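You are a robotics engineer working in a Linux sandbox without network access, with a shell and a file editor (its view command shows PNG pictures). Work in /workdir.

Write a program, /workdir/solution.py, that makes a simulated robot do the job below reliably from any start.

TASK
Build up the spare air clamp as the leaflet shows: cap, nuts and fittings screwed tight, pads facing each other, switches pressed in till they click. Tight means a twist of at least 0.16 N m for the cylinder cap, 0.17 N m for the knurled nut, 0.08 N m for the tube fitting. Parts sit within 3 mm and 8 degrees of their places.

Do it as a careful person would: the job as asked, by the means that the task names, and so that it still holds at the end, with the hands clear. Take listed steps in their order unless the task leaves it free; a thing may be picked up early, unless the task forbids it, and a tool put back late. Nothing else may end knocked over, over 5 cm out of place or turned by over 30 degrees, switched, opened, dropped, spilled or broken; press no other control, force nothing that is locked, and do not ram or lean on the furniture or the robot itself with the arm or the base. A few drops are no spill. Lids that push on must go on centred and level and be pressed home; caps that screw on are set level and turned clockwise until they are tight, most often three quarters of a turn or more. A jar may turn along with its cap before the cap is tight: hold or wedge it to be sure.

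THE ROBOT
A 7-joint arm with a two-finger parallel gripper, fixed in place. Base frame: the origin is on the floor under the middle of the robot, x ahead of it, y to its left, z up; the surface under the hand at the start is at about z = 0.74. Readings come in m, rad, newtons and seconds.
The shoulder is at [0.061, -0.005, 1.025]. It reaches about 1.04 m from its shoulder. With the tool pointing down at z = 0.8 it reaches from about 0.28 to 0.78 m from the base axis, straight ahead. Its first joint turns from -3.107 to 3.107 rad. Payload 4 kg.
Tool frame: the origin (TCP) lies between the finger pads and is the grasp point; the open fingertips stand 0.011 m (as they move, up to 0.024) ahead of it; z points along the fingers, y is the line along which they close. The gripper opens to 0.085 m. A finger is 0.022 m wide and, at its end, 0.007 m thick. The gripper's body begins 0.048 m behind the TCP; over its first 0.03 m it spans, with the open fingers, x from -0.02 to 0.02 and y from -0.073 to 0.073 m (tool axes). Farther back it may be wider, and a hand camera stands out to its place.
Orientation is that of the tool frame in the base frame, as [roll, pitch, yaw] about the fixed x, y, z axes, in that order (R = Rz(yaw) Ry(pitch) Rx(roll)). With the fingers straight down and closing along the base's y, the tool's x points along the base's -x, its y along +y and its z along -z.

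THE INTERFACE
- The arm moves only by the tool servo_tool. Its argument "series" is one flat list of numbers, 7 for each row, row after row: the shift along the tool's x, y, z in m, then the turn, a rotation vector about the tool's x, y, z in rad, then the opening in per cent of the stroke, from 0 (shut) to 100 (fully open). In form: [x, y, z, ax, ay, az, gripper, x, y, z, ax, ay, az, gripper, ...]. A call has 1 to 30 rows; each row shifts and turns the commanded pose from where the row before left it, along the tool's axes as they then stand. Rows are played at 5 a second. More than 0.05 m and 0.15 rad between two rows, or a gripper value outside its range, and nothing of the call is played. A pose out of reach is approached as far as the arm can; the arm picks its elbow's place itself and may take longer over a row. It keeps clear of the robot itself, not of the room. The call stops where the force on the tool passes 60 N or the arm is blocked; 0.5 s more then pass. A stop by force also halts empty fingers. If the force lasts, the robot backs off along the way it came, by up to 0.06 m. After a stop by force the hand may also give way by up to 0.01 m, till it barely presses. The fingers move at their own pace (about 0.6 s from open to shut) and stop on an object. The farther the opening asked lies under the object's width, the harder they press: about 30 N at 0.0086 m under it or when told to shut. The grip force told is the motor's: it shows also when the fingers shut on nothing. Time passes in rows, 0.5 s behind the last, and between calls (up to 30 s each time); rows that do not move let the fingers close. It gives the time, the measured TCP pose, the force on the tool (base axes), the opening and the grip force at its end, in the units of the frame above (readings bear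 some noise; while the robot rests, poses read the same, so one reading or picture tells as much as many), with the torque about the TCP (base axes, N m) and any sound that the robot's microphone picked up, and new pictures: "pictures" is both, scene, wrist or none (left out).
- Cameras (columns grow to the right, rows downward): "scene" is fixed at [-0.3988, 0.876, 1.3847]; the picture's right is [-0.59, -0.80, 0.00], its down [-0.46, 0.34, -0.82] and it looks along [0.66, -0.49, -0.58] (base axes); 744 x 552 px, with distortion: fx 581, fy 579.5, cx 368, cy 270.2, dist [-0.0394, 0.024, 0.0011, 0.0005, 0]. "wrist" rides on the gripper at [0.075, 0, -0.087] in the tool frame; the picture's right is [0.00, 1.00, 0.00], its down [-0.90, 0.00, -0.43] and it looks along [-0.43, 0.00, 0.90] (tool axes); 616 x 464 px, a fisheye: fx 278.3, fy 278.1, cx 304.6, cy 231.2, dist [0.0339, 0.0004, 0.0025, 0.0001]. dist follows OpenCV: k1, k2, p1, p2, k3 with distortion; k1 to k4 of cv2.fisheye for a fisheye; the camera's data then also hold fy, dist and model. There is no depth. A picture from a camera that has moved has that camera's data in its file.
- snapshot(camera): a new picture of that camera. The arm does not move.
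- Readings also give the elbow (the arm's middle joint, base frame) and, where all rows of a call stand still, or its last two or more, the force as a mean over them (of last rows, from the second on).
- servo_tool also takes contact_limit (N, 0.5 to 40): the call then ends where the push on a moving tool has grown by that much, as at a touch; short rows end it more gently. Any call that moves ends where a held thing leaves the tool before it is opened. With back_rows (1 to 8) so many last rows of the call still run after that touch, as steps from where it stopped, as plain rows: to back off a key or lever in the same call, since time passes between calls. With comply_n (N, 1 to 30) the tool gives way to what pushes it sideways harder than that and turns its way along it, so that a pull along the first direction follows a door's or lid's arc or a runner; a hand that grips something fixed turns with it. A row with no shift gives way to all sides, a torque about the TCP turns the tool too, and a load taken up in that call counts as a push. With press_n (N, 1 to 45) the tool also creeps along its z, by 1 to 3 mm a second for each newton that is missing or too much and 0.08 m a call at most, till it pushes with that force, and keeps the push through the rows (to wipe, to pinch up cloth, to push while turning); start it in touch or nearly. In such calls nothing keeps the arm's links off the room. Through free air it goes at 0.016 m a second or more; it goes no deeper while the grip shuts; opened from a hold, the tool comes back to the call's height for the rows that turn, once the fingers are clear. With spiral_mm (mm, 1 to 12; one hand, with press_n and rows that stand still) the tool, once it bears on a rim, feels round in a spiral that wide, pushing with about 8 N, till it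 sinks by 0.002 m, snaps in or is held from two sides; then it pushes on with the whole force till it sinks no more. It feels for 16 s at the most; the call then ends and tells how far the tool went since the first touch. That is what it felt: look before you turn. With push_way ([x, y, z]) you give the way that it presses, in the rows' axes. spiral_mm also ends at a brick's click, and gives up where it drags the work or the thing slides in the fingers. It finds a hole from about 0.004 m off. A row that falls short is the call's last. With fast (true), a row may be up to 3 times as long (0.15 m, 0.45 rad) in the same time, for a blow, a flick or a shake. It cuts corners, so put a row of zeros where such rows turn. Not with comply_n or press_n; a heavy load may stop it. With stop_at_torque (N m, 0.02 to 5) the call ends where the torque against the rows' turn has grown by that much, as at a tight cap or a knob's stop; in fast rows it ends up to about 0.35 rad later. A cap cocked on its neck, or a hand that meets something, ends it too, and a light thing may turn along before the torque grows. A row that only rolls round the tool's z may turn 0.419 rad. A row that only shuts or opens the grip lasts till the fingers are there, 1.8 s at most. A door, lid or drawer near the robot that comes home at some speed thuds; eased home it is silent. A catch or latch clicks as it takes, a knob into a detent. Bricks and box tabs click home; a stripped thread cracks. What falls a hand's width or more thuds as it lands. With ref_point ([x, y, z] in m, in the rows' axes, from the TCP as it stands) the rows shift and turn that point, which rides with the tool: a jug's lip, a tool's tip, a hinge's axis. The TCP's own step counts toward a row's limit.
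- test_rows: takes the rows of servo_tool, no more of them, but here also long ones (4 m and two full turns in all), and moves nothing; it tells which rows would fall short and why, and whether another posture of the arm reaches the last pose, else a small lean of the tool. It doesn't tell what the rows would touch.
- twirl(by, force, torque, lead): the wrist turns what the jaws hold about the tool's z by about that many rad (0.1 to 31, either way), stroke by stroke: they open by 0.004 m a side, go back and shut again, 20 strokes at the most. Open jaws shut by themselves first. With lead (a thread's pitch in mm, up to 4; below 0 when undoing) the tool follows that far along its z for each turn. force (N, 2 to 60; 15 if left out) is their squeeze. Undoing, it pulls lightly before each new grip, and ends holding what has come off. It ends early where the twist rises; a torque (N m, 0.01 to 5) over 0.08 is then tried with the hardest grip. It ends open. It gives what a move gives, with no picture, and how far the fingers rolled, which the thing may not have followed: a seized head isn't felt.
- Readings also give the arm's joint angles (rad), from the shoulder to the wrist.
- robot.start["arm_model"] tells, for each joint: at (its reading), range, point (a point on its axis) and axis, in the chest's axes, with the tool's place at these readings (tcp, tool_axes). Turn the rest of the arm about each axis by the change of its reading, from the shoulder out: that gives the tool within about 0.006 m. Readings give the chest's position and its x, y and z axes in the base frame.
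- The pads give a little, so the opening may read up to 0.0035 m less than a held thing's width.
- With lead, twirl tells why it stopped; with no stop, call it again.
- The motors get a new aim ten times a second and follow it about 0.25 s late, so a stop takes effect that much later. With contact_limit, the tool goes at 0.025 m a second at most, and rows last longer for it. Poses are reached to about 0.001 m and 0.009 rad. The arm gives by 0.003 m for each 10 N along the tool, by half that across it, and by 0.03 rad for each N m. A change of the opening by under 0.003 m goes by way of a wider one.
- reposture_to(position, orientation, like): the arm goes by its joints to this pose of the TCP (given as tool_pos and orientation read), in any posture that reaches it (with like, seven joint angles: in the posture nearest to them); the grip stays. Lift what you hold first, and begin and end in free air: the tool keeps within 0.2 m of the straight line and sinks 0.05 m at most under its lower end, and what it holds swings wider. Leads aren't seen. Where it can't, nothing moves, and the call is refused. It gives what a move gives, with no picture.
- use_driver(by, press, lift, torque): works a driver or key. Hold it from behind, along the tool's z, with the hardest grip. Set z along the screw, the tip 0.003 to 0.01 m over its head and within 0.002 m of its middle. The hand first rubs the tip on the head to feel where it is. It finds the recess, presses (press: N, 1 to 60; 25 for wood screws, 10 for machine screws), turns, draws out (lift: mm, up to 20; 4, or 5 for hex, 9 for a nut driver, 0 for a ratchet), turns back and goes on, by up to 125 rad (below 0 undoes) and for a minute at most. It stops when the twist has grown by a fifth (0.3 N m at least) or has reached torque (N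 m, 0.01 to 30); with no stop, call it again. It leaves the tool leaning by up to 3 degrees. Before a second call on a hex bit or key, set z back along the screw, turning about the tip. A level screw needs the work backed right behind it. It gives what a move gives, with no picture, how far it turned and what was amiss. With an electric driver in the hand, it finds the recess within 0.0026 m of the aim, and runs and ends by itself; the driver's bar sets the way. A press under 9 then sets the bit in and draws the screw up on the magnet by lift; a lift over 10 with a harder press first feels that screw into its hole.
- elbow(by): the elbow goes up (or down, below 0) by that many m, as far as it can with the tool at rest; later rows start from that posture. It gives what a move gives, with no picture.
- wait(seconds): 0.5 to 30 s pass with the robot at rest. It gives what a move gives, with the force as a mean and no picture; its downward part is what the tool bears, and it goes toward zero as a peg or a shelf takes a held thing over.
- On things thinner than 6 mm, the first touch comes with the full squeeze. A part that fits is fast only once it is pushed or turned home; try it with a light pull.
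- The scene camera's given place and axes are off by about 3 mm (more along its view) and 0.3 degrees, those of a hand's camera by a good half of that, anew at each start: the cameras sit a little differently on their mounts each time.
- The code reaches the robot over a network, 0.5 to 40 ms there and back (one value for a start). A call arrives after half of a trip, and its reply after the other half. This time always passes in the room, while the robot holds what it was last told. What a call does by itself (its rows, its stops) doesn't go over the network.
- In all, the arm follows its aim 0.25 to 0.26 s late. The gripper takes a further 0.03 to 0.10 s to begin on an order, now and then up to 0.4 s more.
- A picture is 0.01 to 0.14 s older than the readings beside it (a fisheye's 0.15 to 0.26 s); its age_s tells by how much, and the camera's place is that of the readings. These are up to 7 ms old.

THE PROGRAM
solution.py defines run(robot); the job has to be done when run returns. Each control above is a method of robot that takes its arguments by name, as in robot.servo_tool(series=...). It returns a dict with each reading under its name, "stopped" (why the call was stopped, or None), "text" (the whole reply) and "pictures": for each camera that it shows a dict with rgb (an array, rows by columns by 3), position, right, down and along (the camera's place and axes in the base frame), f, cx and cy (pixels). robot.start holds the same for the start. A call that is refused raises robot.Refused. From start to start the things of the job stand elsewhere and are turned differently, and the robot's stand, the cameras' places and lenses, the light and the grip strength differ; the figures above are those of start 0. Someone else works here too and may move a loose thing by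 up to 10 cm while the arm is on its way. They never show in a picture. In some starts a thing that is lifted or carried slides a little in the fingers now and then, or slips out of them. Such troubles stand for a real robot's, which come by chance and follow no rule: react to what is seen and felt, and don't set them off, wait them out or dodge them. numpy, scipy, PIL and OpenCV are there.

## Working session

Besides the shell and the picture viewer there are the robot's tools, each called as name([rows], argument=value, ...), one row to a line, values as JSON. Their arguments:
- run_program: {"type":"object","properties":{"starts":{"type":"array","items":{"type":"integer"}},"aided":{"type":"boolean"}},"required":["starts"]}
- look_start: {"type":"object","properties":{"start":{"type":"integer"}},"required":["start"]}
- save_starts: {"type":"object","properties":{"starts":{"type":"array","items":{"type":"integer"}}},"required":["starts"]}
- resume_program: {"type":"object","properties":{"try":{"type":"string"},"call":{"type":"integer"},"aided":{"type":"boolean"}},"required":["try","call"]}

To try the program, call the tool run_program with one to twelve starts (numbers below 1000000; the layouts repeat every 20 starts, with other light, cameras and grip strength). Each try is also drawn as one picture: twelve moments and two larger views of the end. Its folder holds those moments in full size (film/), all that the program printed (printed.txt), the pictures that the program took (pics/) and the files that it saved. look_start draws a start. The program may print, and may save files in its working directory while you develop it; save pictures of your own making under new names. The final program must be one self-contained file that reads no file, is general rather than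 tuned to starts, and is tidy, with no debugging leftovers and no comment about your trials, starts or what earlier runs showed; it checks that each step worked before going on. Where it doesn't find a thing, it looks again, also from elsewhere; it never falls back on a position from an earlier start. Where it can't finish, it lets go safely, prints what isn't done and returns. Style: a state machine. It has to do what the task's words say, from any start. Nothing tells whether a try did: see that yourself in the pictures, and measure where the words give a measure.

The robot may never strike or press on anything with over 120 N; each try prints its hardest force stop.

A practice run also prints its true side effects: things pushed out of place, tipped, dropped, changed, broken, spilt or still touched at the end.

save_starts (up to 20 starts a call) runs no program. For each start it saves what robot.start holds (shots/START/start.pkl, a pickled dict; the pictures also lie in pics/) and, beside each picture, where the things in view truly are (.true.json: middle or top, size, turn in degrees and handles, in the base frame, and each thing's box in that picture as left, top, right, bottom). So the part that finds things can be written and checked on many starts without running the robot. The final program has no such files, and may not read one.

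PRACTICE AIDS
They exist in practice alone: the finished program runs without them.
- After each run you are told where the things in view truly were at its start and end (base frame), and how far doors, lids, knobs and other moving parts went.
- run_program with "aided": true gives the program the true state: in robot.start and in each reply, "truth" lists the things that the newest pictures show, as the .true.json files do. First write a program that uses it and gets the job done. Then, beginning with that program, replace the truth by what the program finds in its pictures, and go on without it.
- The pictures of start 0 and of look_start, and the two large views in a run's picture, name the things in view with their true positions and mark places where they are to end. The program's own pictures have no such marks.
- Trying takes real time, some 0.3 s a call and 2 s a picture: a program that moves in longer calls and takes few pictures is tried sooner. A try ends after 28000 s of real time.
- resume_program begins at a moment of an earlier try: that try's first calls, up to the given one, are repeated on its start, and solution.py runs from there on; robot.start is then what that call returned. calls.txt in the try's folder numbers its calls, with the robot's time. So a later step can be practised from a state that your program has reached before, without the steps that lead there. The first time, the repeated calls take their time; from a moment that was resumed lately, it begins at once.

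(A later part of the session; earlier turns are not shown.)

View /workdir/v/a.png

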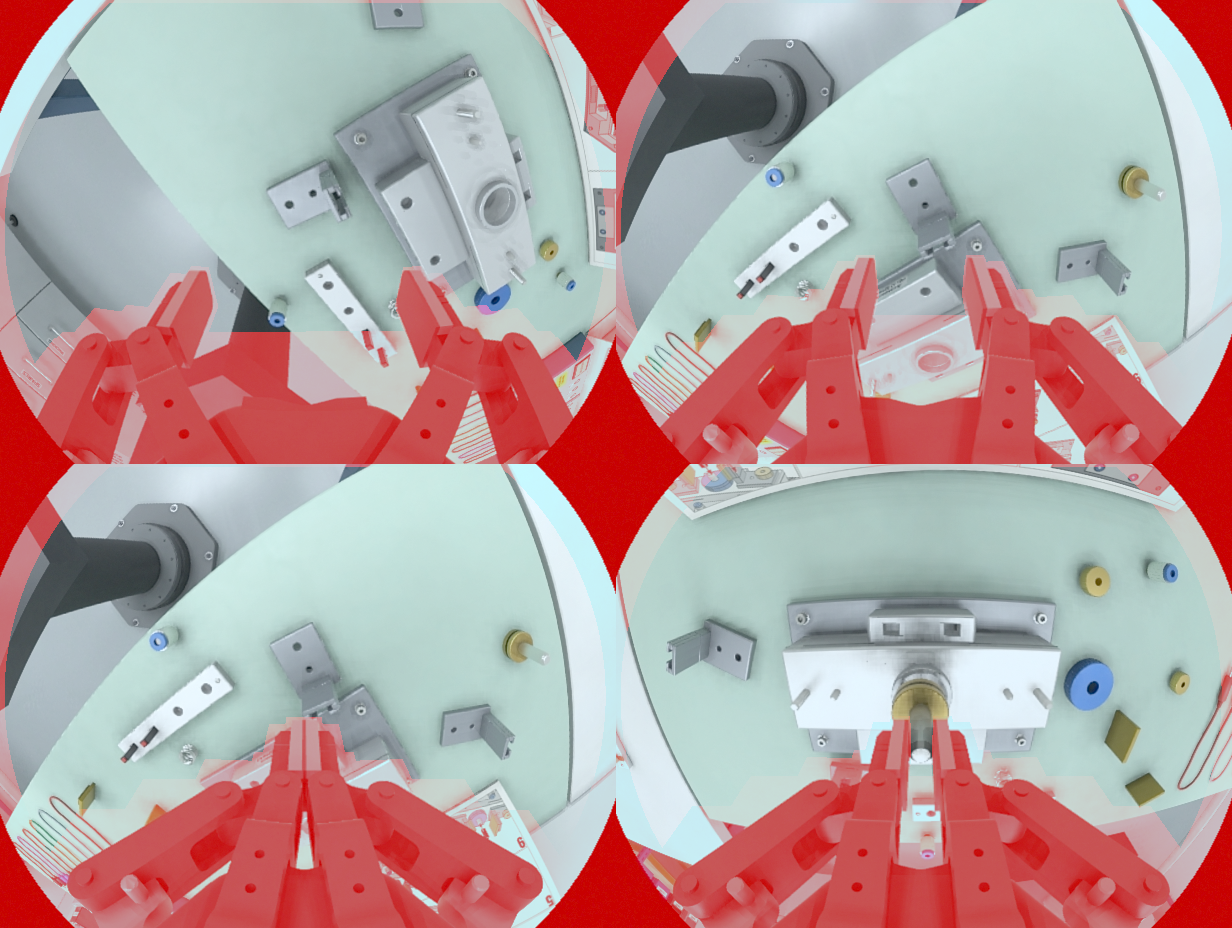

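View /workdir/v/b.png

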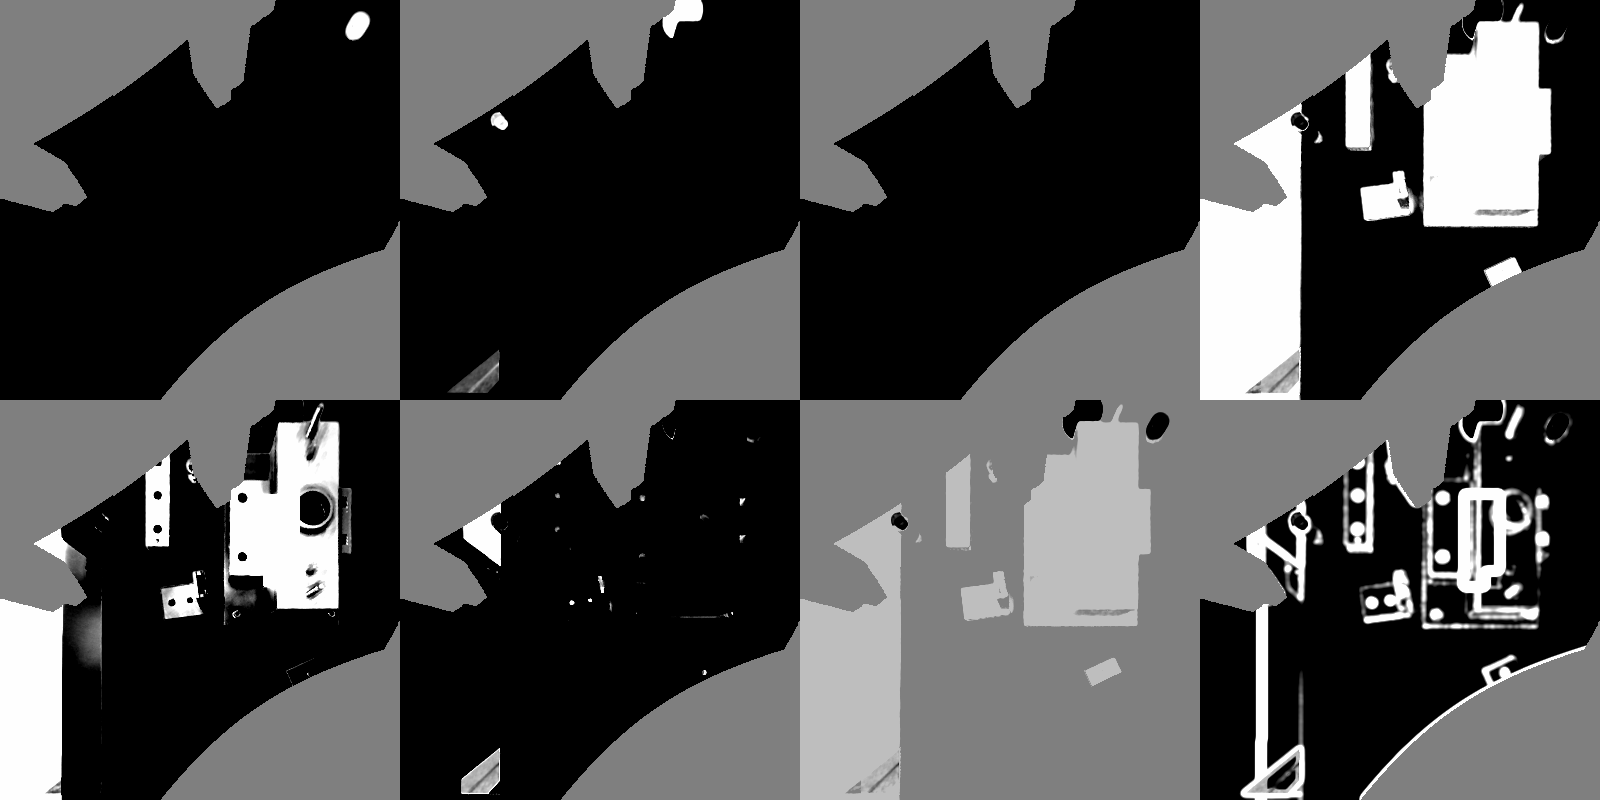

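```bash
cd /workdir; ls; ls src dev; cat src/p0_core.py
```

```text
dev
pics
runs
shots
show.sh
solution.py
src
start0
v
dev:
arm0.py
base.py
c1.py
core.py
e1.py
e2.py
e3.py
e4.py
e5.py
e6.py
fix004.pkl
fix006.pkl
fix19.pkl
lab.py
m2.py
m3.py
m4.py
m5.py
measure.py
util.py

src:
p0_core.py
p1_things.py
p2_view.py
p3_find.py
"""Builds up the spare air clamp: finds the parts with the cameras and fits them in the leaflet's order."""
from dataclasses import dataclass
from functools import cached_property, lru_cache

import cv2
import numpy as np
from scipy.spatial.transform import Rotation

cv2.setNumThreads(1)
MM = 1e-3
DEG = np.pi / 180
AHEAD, LEFT, UP = np.eye(3)
TABLE = 0.74


# ---------------------------------------------------------------- poses

def turn(vector):
    return cv2.Rodrigues(np.asarray(vector, float))[0]


def turn_of(matrix):
    return Rotation.from_matrix(matrix).as_rotvec()


def swing(a, b):
    """The shortest turn that takes direction a to direction b."""
    axis = np.cross(a, b)
    sine = np.linalg.norm(axis)
    return (axis / sine if sine > 1e-9 else LEFT) * np.arctan2(sine, np.dot(a, b))


def pose(position=(0, 0, 0), axes=None):
    T = np.eye(4)
    T[:3, 3] = position
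    if axes is not None:
        T[:3, :3] = axes
    return T


def flat(x, y, z, yaw=0.0):
    return pose((x, y, z), turn(UP * yaw))


def inverse(T):
    return pose(-T[:3, :3].T @ T[:3, 3], T[:3, :3].T)


def apply(T, points):
    return np.asarray(points, float) @ T[:3, :3].T + T[:3, 3]


def shifted(T, by):
    return pose(T[:3, 3] + by, T[:3, :3])


def turned(T, vector, about):
    R = turn(vector)
    return pose(about + R @ (T[:3, 3] - about), R @ T[:3, :3])


def yaw_of(T):
    return np.arctan2(T[1, 0], T[0, 0])


def wrap(angle):
    return (angle + np.pi) % (2 * np.pi) - np.pi


def length(v):
    return np.linalg.norm(v, axis=-1)


def unit(v):
    return v / (length(v)[..., None] + 1e-12)


def ramp(value, low, high):
    """-1 up to low, 1 from high on."""
    return np.clip(2 * (value - low) / (high - low) - 1, -1, 1)


# ---------------------------------------------------------------- shapes

class Shape:
    """A rigid thing made of boxes and upright rods, given in mm.

    boxes: (x0, x1, y0, y1, z0, z1, edge radius, colour); rods: (x, y, radius, z0, z1, colour);
    rings (x, y, radius, z, facing) and frames (x0, x1, y0, y1, z, facing) are the rims of holes.
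    """

    def __init__(self, boxes=(), rods=(), rings=(), frames=(), step=1.5):
        self.boxes = np.array([b[:6] for b in boxes], float).reshape(-1, 3, 2) * MM
        self.rods = np.array([r[:5] for r in rods], float).reshape(-1, 5) * MM
        self.boxes.sort(axis=2)
        self.colours = [solid[-1] for solid in (*boxes, *rods)]
        self.step = step * MM
        curves, self.hulls = [], []
        for box, (*_, bevel, _) in zip(self.boxes, boxes):
            corners = np.stack(np.meshgrid(*box, indexing='ij'), -1).reshape(8, 3)
            self.hulls.append(corners)
            for a, b in [(corners[i], corners[i | bit]) for i in range(8) for bit in (1, 2, 4) if not i & bit]:
                curves.append(self.line(a, b, outward=np.sign(a - box.mean(1)) * (a == b), bevel=bevel * MM))
        for x, y, radius, z0, z1 in self.rods:
            curves += [self.circle(x, y, radius, z) for z in (z0, z1)]
            self.hulls.append(np.vstack([self.circle(x, y, radius, z, count=20)[:, :3] for z in (z0, z1)]))
        for *size, facing in rings:
            curves.append(self.circle(*np.array(size) * MM, facing))
        for *size, facing in frames:
            x0, x1, y0, y1, z = np.array(size) * MM
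            corners = np.array([(x0, y0, z), (x1, y0, z), (x1, y1, z), (x0, y1, z)])
            curves += [self.line(corners[i - 1], corners[i], facing) for i in range(4)]
        self.curves = np.vstack(curves)
        self.corners = np.vstack(self.hulls)
        self.wires = np.vstack([self.corners, self.curves[::max(1, round(3 / step)), :3]])
        self.middle = (self.corners.min(0) + self.corners.max(0)) / 2
        self.radius = length(self.corners - self.middle).max()

    def line(self, a, b, facing=0, outward=(0, 0, 0), bevel=0.0):
        """Rows of point, tangent, outward way, edge radius and facing along a straight edge."""
        count = max(1, int(length(b - a) / self.step))
        at = (np.arange(count)[:, None] + 1.0) / (count + 1)
        return np.hstack([a + at * (b - a), np.tile([*unit(b - a), *outward, bevel, facing], (count, 1))])

    def circle(self, x, y, radius, z, facing=0, count=None):
        count = count or max(16, int(2 * np.pi * radius / self.step))
        angle = np.arange(count) * 2 * np.pi / count
        c, s, o = np.cos(angle), np.sin(angle), np.zeros(count)
        return np.stack([x + radius * c, y + radius * s, z + o, -s, c, o, o, o, o, o, facing + o], 1)

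    def outline(self, eye):
        """Points on the edges as seen from eye, their tangents, and how far each can be relied on (0 if hidden)."""
        curves = [self.curves]
        for x, y, radius, z0, z1 in self.rods:
            dx, dy = eye[0] - x, eye[1] - y
            spread = np.arccos(min(1.0, radius / max(np.hypot(dx, dy), 1e-6)))
            for angle in np.arctan2(dy, dx) + np.array([-spread, spread]):
                foot = np.array([x + radius * np.cos(angle), y + radius * np.sin(angle), z0])
                curves.append(self.line(foot, foot + UP * (z1 - z0)))
        points, tangents, outward, bevel, facing = np.hsplit(np.vstack(curves), (3, 6, 9, 10))
        rays = unit(eye - points)
        seen = (facing[:, 0] == 0) | (facing[:, 0] * rays[:, 2] > 0.3)
        seen &= (np.abs((rays * tangents).sum(1)) < 0.95) & ~self.hides(points, eye)
        crease = ((outward * rays) > 0).sum(1, keepdims=True) == 2
        across = unit(np.cross(tangents, rays))
        bulge = np.where(crease, unit(outward), across * np.sign((across * outward).sum(1, keepdims=True)))
        trust = np.where(crease, 1 / (1 + (bevel / (0.6 * MM)) ** 2), 1)[:, 0] * np.where(facing[:, 0], 2, 1)
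        return points + bevel * (bulge - outward), tangents, seen * trust

    def hides(self, points, eye, grow=-0.04 * MM):
        """Which of the points lie behind the shape as seen from eye."""
        way = eye - points + 1e-9
        hidden = np.zeros(len(points), bool)
        for box in self.boxes:
            a, b = (box[:, 0] - grow - points) / way, (box[:, 1] + grow - points) / way
            hidden |= np.maximum(np.minimum(a, b).max(1), 0) < np.minimum(np.maximum(a, b).min(1), 1)
        for x, y, radius, z0, z1 in self.rods:
            off = points[:, :2] - (x, y)
            square = (way[:, :2] ** 2).sum(1)
            mid = -(off * way[:, :2]).sum(1) / square
            half = np.sqrt(np.maximum(mid ** 2 - ((off ** 2).sum(1) - (radius + grow) ** 2) / square, 0))
            a, b = (z0 - grow - points[:, 2]) / way[:, 2], (z1 + grow - points[:, 2]) / way[:, 2]
            enter = np.maximum(np.maximum(np.minimum(a, b), mid - half), 0)
            hidden |= enter < np.minimum(np.minimum(np.maximum(a, b), mid + half), 1)
        return hidden

    def distance(self, points, limit):
        """The least distance of the points from the shape, up to limit."""
        low, high = self.corners.min(0) - limit, self.corners.max(0) + limit
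        points = points[((points > low) & (points < high)).all(1)]
        if len(points) == 0:
            return limit
        gaps = [np.maximum(box[:, 0] - points, points - box[:, 1]) for box in self.boxes]
        gaps += [np.stack([np.hypot(points[:, 0] - x, points[:, 1] - y) - radius,
                           np.maximum(z0 - points[:, 2], points[:, 2] - z1)], 1) for x, y, radius, z0, z1 in self.rods]
        return min(limit, *(length(np.maximum(gap, 0)).min() for gap in gaps))


@dataclass(eq=False)
class Body:
    """A shape at a pose."""
    shape: Shape
    pose: np.ndarray

    @property
    def middle(self):
        return apply(self.pose, self.shape.middle)

    @property
    def bottom(self):
        return apply(self.pose, self.shape.corners)[:, 2].min()

    def gap(self, others, limit=15 * MM):
        """The least distance to the other bodies, up to limit."""
        for other in others:
            if length(self.middle - other.middle) < self.shape.radius + other.shape.radius + limit:
                T = inverse(self.pose) @ other.pose
                limit = self.shape.distance(apply(T, other.shape.wires), limit)
                limit = other.shape.distance(apply(inverse(T), self.shape.wires), max(limit, 1e-6))
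        return limit
```

```bash
cd /workdir; cat src/p1_things.py src/p2_view.py src/p3_find.py
```

```text
# ---------------------------------------------------------------- the things of the job

SIDES = (1, -1)
POSE_DOWN = np.diag([-1.0, 1.0, -1.0])


def fingertip(width):
    """How far the fingertips stand ahead of the TCP at this opening."""
    return np.interp(width / MM, (0, 26, 40, 51, 70, 85), (23.9, 23.7, 22.5, 20.8, 16.3, 10.9)) * MM


@lru_cache(None)
def hand_shape(width_mm):
    half, tip = width_mm / 2, fingertip(width_mm * MM) / MM
    boxes = [(-21, 21, -63 - half / 3.5, 63 + half / 3.5, -110, -48, 0, ''),
             (-20, 20, -49 - half * 0.62, 49 + half * 0.62, -48, tip - 55, 0, ''),
             (62, 100, -16, 16, -128, -77, 0, ''), (25, 78, -54, 54, -185, -125, 0, ''),
             (-62, -30, -22, 22, -130, -85, 0, '')]
    for s in SIDES:
        boxes += [(-11, 11, s * half, s * (half + 7.5), tip - 38, tip, 0, ''),
                  (-11, 11, s * (half + 7.5), s * (half + 15), tip - 38, tip - 6, 0, ''),
                  (-19.5, 19.5, s * half, s * (half + 16), tip - 56, tip - 38, 0, ''),
                  (-14, 14, s * (half + 15), s * (half + 35), tip - 56, tip - 36, 0, '')]
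    rods = [(0, 0, 42, z - 55, z, '') for z in range(-80, -330, -55)]
    return Shape(boxes, rods, step=6)


def hand(tool, width):
    return Body(hand_shape(round(width / MM)), tool)


@dataclass
class Grip:
    """A way to hold a part: the point between the pads, the line along which they close, and the width there."""
    point: tuple
    axis: np.ndarray
    width: float


@dataclass
class Thread:
    turns: float
    lead: float
    tight: float


@dataclass(eq=False)
class Kind:
    """A sort of thing. Lengths are in mm.

    rests: the directions that can face down on the table, the proper one first.
    grips: the first is the one to fit it with. spins: in how many turns about its upright axis it looks the same.
    seats: (x, y, yaw) of its places on the clamp. Its foot first meets the clamp at the height rim,
    slides down to home, and ends at seated. push is the force for sliding it in.
    """
    name: str
    shape: Shape
    rests: tuple = (-UP,)
    grips: tuple = ()
    spins: int = 1
    seats: tuple = ()
    rim: float = 0
    home: float = 0
    seated: float = 0
    push: float = 8
    thread: Thread = None

    @property
    def round(self):
        return self.spins > 2

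    def resting(self, down, x=0.0, y=0.0, yaw=0.0):
        """Its pose with this direction on the table and its middle over (x, y)."""
        T = pose(axes=turn(UP * yaw) @ turn(swing(down, -UP)))
        middle = apply(T, self.shape.middle)
        return shifted(T, (x - middle[0], y - middle[1], TABLE - Body(self.shape, T).bottom))


CLAMP = Kind('clamp body', Shape(
    boxes=[(-81, 54.5, -104, 104, 0, 8, 1, 'grey'), (-30, 30, -91.2, 91.2, 8, 48, 1, 'grey'),
           (-75.3, -30, -50.8, 50.8, 8, 30, 1, 'grey'), (30, 48, -34, 34, 8, 40, 1, 'grey')],
    rods=[(0, 0, 19.1, 48, 56, 'grey')] + [(0, s * 78, 2.85, 48, 70, 'grey') for s in SIDES]
    + [(0, s * 56, 2.4, 48, 59, 'grey') for s in SIDES],
    rings=[(0, 0, 16, 56, 1)] + [(-62.2, s * 32, 5, 30, 1) for s in SIDES],
    frames=[(34.8, 42.8, s * 14, s * 24, 40, 1) for s in SIDES], step=2))
RACK = Kind('switch rack', Shape(boxes=[(-14, 14, -80, 80, 0, 12, 0.5, 'white')], step=2), spins=2)
RACK_FLOOR = 3 * MM
LEAFLET = Shape(boxes=[(0, 150, -212, 212, 0, 330, 0, 'white')], step=8)
LEAFLET_LEAN = 36 * DEG

PISTON = Kind(
    'piston', Shape(rods=[(0, 0, 15.5, 0, 14, 'brass'), (0, 0, 6, 14, 50, 'steel')], step=1),
    rests=(-UP, AHEAD, unit(AHEAD + 0.264 * UP)), grips=(Grip((0, 0, 40), LEFT, 12), Grip((0, 0, 9), LEFT, 30.5)),
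    spins=24, seats=((0, 0, 0),), rim=56, home=26, seated=26)
SPRING = Kind(
    'spring', Shape(rods=[(0, 0, 8.8, 0, 15, 'wire')], rings=[(0, 0, 7.1, 15, 1)], step=1),
    rests=(-UP, AHEAD), grips=(Grip((0, 0, 10), LEFT, 17.5),),
    spins=24, seats=((0, 0, 0),), rim=76, home=54, seated=40, push=4)
CAP = Kind(
    'cylinder cap', Shape(rods=[(0, 0, 23, 0, 14, 'blue')], rings=[(0, 0, 6.55, 14, 1), (0, 0, 19.3, 0, -1)], step=1),
    rests=(-UP, UP, AHEAD), grips=(Grip((0, 0, 10), LEFT, 45.5),),
    spins=24, seats=((0, 0, 0),), rim=68, home=52.5, seated=48, push=10, thread=Thread(3, 1.5, 0.16))
JAW = Kind(
    'jaw', Shape(boxes=[(-28, 28, -20, 20, 0, 8, 0.5, 'grey'), (-28.3, -17.3, -13, 13, 8, 22, 0.4, 'grey'),
                        (-21.2, -17.3, -13, 13, 22, 54, 0.4, 'grey')]
                 + [(-28.3, -21.2, s * 8.85, s * 13, 22, 54, 0.3, 'grey') for s in SIDES]
                 + [(-28.3, -25.7, s * 4.6, s * 8.85, 22, 54, 0.3, 'grey') for s in SIDES],
                 rings=[(x, 0, r, z, facing) for x, r in ((16, 3.5), (-6, 3)) for z, facing in ((8, 1), (0, -1))],
                 step=1),
    rests=(-UP, LEFT, -LEFT, -AHEAD, unit(AHEAD + UP)),
    grips=(Grip((-22.8, 0, 40), LEFT, 26), Grip((-22.8, 0, 40), AHEAD, 11)),
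    seats=((0, 62, 90), (0, -62, -90)), rim=70, home=48, seated=48, push=4)
NUT = Kind(
    'knurled nut', Shape(rods=[(0, 0, 11.9, 0, 14, 'brass')], rings=[(0, 0, 3.2, 14, 1), (0, 0, 3.2, 0, -1)], step=1),
    rests=(-UP, AHEAD), grips=(Grip((0, 0, 10), LEFT, 23.5),),
    spins=24, seats=((0, 78, 0), (0, -78, 0)), rim=70, home=62, seated=56, push=6, thread=Thread(6, 1.0, 0.17))
PAD = Kind(
    'grip pad', Shape(boxes=[(1, 6, -20, 20, 0, 38, 0.3, 'brass'), (-2.35, 1, -4, 4, 0, 30, 0.1, 'brass'),
                             (-6, -2.35, -7.8, 7.8, 0, 30, 0.2, 'brass')], step=1),
    rests=(-UP, AHEAD, -AHEAD, LEFT, -LEFT, UP),
    grips=(Grip((3.5, 0, 26), LEFT, 40), Grip((0, 0, 22), AHEAD, 12)),
    seats=((0, 34.4, -90), (0, -34.4, 90)), rim=102, home=70, seated=70)
FITTING = Kind(
    'tube fitting', Shape(rods=[(0, 0, 4.5, 0, 7, 'brass'), (0, 0, 8.2, 7, 24.3, 'steel'),
                                (0, 0, 7.2, 24.3, 30, 'blue')], rings=[(0, 0, 3, 30, 1)], step=1),
    rests=(-UP, AHEAD, UP), grips=(Grip((0, 0, 18), LEFT, 16.8),),
    spins=24, seats=((-62.2, 32, 0), (-62.2, -32, 0)), rim=30, home=26, seated=23, push=6, thread=Thread(3, 1.0, 0.08))
SWITCH = Kind(
    'reed switch', Shape(boxes=[(-3.4, 3.4, -4.45, 4.45, 0, 32.2, 0.2, 'black'),
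                                (-2.15, 2.15, -3.2, 3.2, 32.2, 33, 0, 'red')], step=1),
    rests=(-UP, AHEAD, LEFT), grips=(Grip((0, 0, 29.5), LEFT, 9), Grip((0, 0, 24), AHEAD, 7)),
    spins=2, seats=((38.8, 19, 0), (38.8, -19, 0)), rim=40, home=26, seated=26)
PARTS = (PISTON, SPRING, CAP, JAW, NUT, PAD, FITTING, SWITCH)


@dataclass(eq=False)
class Thing(Body):
    kind: Kind = None
    score: float = 0.0

    @classmethod
    def of(cls, kind, T, score=0.0):
        return cls(kind.shape, T, kind, score)

    @property
    def down(self):
        return -self.pose[2, :3]

    @property
    def upright(self):
        return self.pose[2, 2] > 0.99


# ---------------------------------------------------------------- pictures

class View:
    """A picture with its camera. mount corrects the camera's given place; a hand in the picture is left out."""

    def __init__(self, picture, mount=np.eye(4), own_hand=None):
        self.rgb = np.asarray(picture['rgb'], np.float32)
        axes = np.stack([picture['right'], picture['down'], picture['along']], 1)
        self.given = pose(picture['position'], Rotation.from_matrix(axes).as_matrix())
        self.place = self.given @ mount
        self.focal = np.array([picture['f'], picture.get('fy', picture['f'])])
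        self.centre = np.array([picture['cx'], picture['cy']])
        self.dist = np.asarray(picture.get('dist', np.zeros(5)), float)
        self.fisheye = picture.get('model') == 'fisheye'
        self.usable = np.zeros(self.rgb.shape[:2], np.uint8)
        self.usable[3:-3, 3:-3] = 1
        if self.fisheye:
            rows, columns = np.indices(self.usable.shape)
            self.usable[np.hypot(columns - self.centre[0], rows - self.centre[1]) > 1.08 * self.focal[0]] = 0
        if own_hand:
            self.leave_out(own_hand)

    @property
    def eye(self):
        return self.place[:3, 3]

    def leave_out(self, body):
        """Marks the pixels that the boxes of the body cover."""
        covered = np.zeros_like(self.usable)
        for box in body.shape.boxes:
            points = np.stack(np.meshgrid(*np.linspace(box[:, 0], box[:, 1], 4).T), -1).reshape(-1, 3)
            local = apply(inverse(self.place) @ body.pose, points)
            if local[:, 2].min() > 0 and box[0, 0] < 0 < box[0, 1]:
                cv2.fillConvexPoly(covered, cv2.convexHull(np.round(self.lens(local)).astype(np.int32)), 1)
        self.usable[cv2.dilate(covered, np.ones((3, 3), np.uint8)) > 0] = 0

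    def lens(self, local):
        x, y, z = local[..., 0], local[..., 1], local[..., 2]
        k = self.dist
        if self.fisheye:
            r = np.hypot(x, y) + 1e-12
            t = np.arctan2(r, z)
            t2 = t * t
            scale = t * (1 + t2 * (k[0] + t2 * (k[1] + t2 * (k[2] + t2 * k[3])))) / r
            return np.stack([x * scale, y * scale], -1) * self.focal + self.centre
        z = np.maximum(z, 1e-3)
        x, y = np.clip(x / z, -2, 2), np.clip(y / z, -2, 2)
        r2 = np.minimum(x * x + y * y, 2.0)
        scale = 1 + r2 * (k[0] + r2 * (k[1] + r2 * k[4]))
        return np.stack([x * scale + 2 * k[2] * x * y + k[3] * (r2 + 2 * x * x),
                         y * scale + 2 * k[3] * x * y + k[2] * (r2 + 2 * y * y)], -1) * self.focal + self.centre

    def project(self, points):
        return self.lens((points - self.eye) @ self.place[:3, :3])

    def sample(self, image, pixels):
        pixels = pixels.astype(np.float32)
        return cv2.remap(image, pixels[..., 0], pixels[..., 1], cv2.INTER_LINEAR)

    def shows(self, points):
        return self.sample(self.usable, self.project(points)[None])[0] > 0

    def edges(self, pixels, normals, reach):
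        """For each pixel, how far along its normal the nearest clear edge lies, and that edge's strength."""
        steps = np.arange(-np.ceil(reach * 2) - 3, np.ceil(reach * 2) + 4) / 2
        line = pixels[:, None] + steps[None, :, None] * normals[:, None]
        side = normals[:, None, ::-1] * (1, -1)
        profile = sum(self.sample(self.rgb, line + k * side) for k in (-0.9, 0, 0.9)) / 3
        profile = (profile[:, :-2] + 2 * profile[:, 1:-1] + profile[:, 2:]) / 4
        slope = length(profile[:, 2:] - profile[:, :-2])
        before, here, after = slope[:, :-2], slope[:, 1:-1], slope[:, 2:]
        peak = (here >= before) & (here > after)
        best = np.argmax(peak * np.sqrt(here) * np.exp(-0.5 * (steps[3:-3] / (0.7 * reach)) ** 2), 1)
        before, here, after, peak = (a[np.arange(len(best)), best] for a in (before, here, after, peak))
        fine = 0.25 * (before - after) / np.minimum(before - 2 * here + after, -1e-6)
        return steps[3:-3][best] + np.clip(fine, -0.25, 0.25), here * peak

    def match(self, shape, T, reach, cover):
        """Pairs the shape's visible edges with the picture's: points, normals, places along these, weights."""
        points, tangents, trust = shape.outline(apply(inverse(T), self.eye))
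        world = apply(T, points)
        keep = (trust > 0) & self.shows(world)
        for other in cover:
            back = inverse(other.pose)
            keep[keep] = ~other.shape.hides(apply(back, world[keep]), apply(back, self.eye))
        if keep.sum() < 8:
            return None
        pixels = self.project(world[keep])
        normals = unit(self.project(world[keep] + 1e-4 * tangents[keep] @ T[:3, :3].T) - pixels)[:, ::-1] * (1, -1)
        offset, strength = self.edges(pixels, normals, reach)
        weight = np.clip((strength - 3) / 12, 0, 1) * trust[keep]
        return points[keep], normals, (pixels * normals).sum(1) + offset, weight, trust[keep]


def adjust(views, shape, model, spread, reaches, cover=(), start=None):
    """Fits the numbers q of model(q) -> (pose of the shape, camera correction or None) to the edges in the views.

    spread tells how far each number is expected from 0. Returns q and the share of the edges that were found.
    """
    spread = np.asarray(spread, float)
    q = np.zeros(len(spread)) if start is None else np.array(start, float)

    def misses(numbers, pairs):
        T, mount = model(numbers)
        found = []
        for view, (points, normals, places, _, _) in pairs:
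            camera = view.place if mount is None else view.given @ mount
            found.append(places - (view.lens(apply(inverse(camera) @ T, points)) * normals).sum(1))
        return np.concatenate(found)

    for reach in reaches:
        T, mount = model(q)
        if mount is not None:
            for view in views:
                view.place = view.given @ mount
        pairs = [(view, view.match(shape, T, reach, cover)) for view in views]
        pairs = [pair for pair in pairs if pair[1]]
        if not pairs:
            return q, 0.0
        miss = misses(q, pairs)
        slopes = np.stack([(miss - misses(q + nudge, pairs)) / 1e-5 for nudge in 1e-5 * np.eye(len(q))], 1)
        weight, trust = (np.concatenate([match[i] for _, match in pairs]) for i in (3, 4))
        change = np.zeros(len(q))
        for _ in range(4):
            w = weight / (1 + ((miss - slopes @ change) / (0.3 * reach)) ** 2) ** 2
            change = np.linalg.solve(slopes.T * w @ slopes + np.diag(spread ** -2.0),
                                     slopes.T @ (w * miss) - q / spread ** 2)
        q += change
    return q, float(weight @ (np.abs(miss - slopes @ change) < 0.7) / trust.sum())


def settle(views, thing, cover=(), reaches=(4, 3, 2, 1.5, 1.2)):
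    """The thing, shifted and turned on its support to where its edges are seen, scored by the share found."""
    def model(q):
        return shifted(turned(thing.pose, UP * q[2], thing.middle), (q[0], q[1], 0)), None

    spin = 1e-6 if thing.kind.round and abs(thing.down[2]) > 0.99 else 0.1
    q, share = adjust(views, thing.shape, model, (5 * MM, 5 * MM, spin), reaches, cover)
    return Thing.of(thing.kind, model(q)[0], share)


# ---------------------------------------------------------------- finding things

NEUTRAL = np.array([0.13, 0.09], np.float32)
HUES = {'brass': -76 * DEG, 'blue': 124 * DEG, 'red': -4 * DEG}
DULL = ('grey', 'white', 'black', 'steel', 'wire')


def tint_of(rgb):
    log = np.log(rgb + 8)
    return log[..., (0, 2)] - log[..., 1:2]


def mat_tint(view):
    """The greenest of the tints that are common in the picture."""
    tints = tint_of(cv2.GaussianBlur(view.rgb, (0, 0), 1))[(view.usable > 0) & (view.rgb[..., 1] > 50)]
    counts = cv2.GaussianBlur(np.histogram2d(*tints.T, bins=100, range=[(-0.5, 0.5)] * 2)[0], (0, 0), 1.5)
    peaks = np.argwhere((counts == cv2.dilate(counts, np.ones((7, 7)))) & (counts > 0.1 * counts.max()))
    return ((peaks[np.argmin(peaks.sum(1))] + 0.5) / 100 - 0.5).astype(np.float32)


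class Plan:
    """A view laid out on the table around a point, with maps from -1 to 1 of the evidence for each colour."""

    def __init__(self, view, centre, half, cell):
        self.view, self.cell = view, cell
        self.origin = np.asarray(centre[:2]) - half
        size = int(2 * half / cell)
        rows, columns = np.indices((size, size), np.float32)
        pixels = view.project(np.dstack([self.place(np.dstack([columns, rows])), np.full(rows.shape, TABLE)]))
        rgb = view.sample(view.rgb, pixels)
        self.known = view.sample(view.usable, pixels) > 0
        tint = tint_of(cv2.GaussianBlur(rgb, (0, 0), 0.6)) - mat_tint(view)
        light = np.log(rgb[..., 1] + 8)
        plain = ((length(tint) < 0.06) & self.known).astype(np.float32)
        box = (int(0.1 / cell),) * 2
        light -= cv2.blur(light * plain, box) / (cv2.blur(plain, box) + 1e-6)
        hue = tint - NEUTRAL
        strength, angle = length(hue), np.arctan2(hue[..., 1], hue[..., 0])
        maps = {name: ramp(strength * (np.abs(wrap(angle - at)) < 0.55), 0.25, 0.5) for name, at in HUES.items()}
        dull = -np.maximum.reduce(list(maps.values()))
        pale = ramp(tint @ NEUTRAL / (NEUTRAL @ NEUTRAL), 0.25, 0.7)
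        other = np.maximum(pale, ramp(-light, 0.35, 0.7))
        rough = np.sqrt(cv2.GaussianBlur((light - cv2.GaussianBlur(light, (0, 0), 1.5)) ** 2, (0, 0), 1.5))
        maps['grey'] = np.minimum(other, dull)
        maps['white'] = np.minimum(pale, ramp(light, -0.2, 0.05))
        maps['black'] = np.minimum(ramp(-light, 0.7, 1.1), dull)
        maps['steel'] = np.minimum(np.maximum(0.5 * other, 0), dull)
        maps['wire'] = np.minimum(ramp(rough, 0.03, 0.09), dull)
        self.maps = {name: np.where(self.known, value, 0).astype(np.float32) for name, value in maps.items()}
        self.mat = self.known & (other < 0) & (dull > 0) & (length(tint) < 0.12)

    def place(self, cells):
        return self.origin + cells * self.cell

    def cells(self, points):
        """Where points in space show on the plan."""
        eye = self.view.eye
        stretch = (eye[2] - TABLE) / np.maximum(eye[2] - points[..., 2:], 5 * MM)
        return (eye[:2] + (points[..., :2] - eye[:2]) * stretch - self.origin) / self.cell

    def paint(self, body, canvas, corner=(0, 0)):
        """Draws the body's solids, numbered from 1, on a canvas that begins at this cell."""
        hulls = [apply(body.pose, hull) for hull in body.shape.hulls]
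        for i in np.argsort([-length(hull.mean(0) - self.view.eye) for hull in hulls]):
            outline = cv2.convexHull(np.round(8 * (self.cells(hulls[i]) - corner)).astype(np.int32))
            cv2.fillConvexPoly(canvas, outline, int(i + 1), shift=3)
        return canvas

    def shadow(self, body, grow=0.0):
        covered = self.paint(body, np.zeros(self.known.shape, np.uint8))
        return cv2.dilate(covered, np.ones((2 * round(grow / self.cell) + 1,) * 2, np.uint8)) > 0

    def explain(self, body):
        """Takes the body's own colours out of the evidence; others may stand in front of it or behind."""
        near, under = self.shadow(body, 2.5 * MM), self.shadow(body)
        for name, evidence in self.maps.items():
            evidence[under] = np.maximum(evidence[under], 0)
            if name in body.shape.colours or (name in DULL and name != 'black'):
                evidence[near] = np.minimum(evidence[near], 0)

    def blot(self, region):
        for evidence in self.maps.values():
            evidence[region] = 0

    def support(self, body, slack):
        """The evidence for the body at each shift of up to slack cells, and the cells it covers."""
        corners = self.cells(apply(body.pose, body.shape.corners))
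        low, high = np.floor(corners.min(0)).astype(int) - 1, np.ceil(corners.max(0)).astype(int) + 2
        total = np.zeros((2 * slack + 1,) * 2, np.float32)
        if (low < slack).any() or (high > len(self.known) - slack).any():
            return total, 0
        solids = self.paint(body, np.zeros((high - low)[::-1], np.uint8), low)
        window = np.s_[low[1] - slack:high[1] + slack, low[0] - slack:high[0] + slack]
        area = 0
        for colour in set(body.shape.colours):
            stencil = np.array([0] + [own == colour for own in body.shape.colours], np.float32)[solids]
            total += cv2.matchTemplate(self.maps[colour][window], stencil, cv2.TM_CCORR)
            area += stencil.sum() * (colour != 'steel')
        return total, area

    def spots(self, colour, area):
        """The middles of the patches of this colour that are larger than area, the largest first."""
        patches = cv2.morphologyEx((self.maps[colour] > 0.3).astype(np.uint8), cv2.MORPH_OPEN, np.ones((2, 2)))
        _, _, stats, middles = cv2.connectedComponentsWithStats(patches)
        order = [i for i in np.argsort(-stats[:, 4]) if i and stats[i, 4] * self.cell ** 2 > area]
        return [self.place(middles[i]) for i in order]
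```

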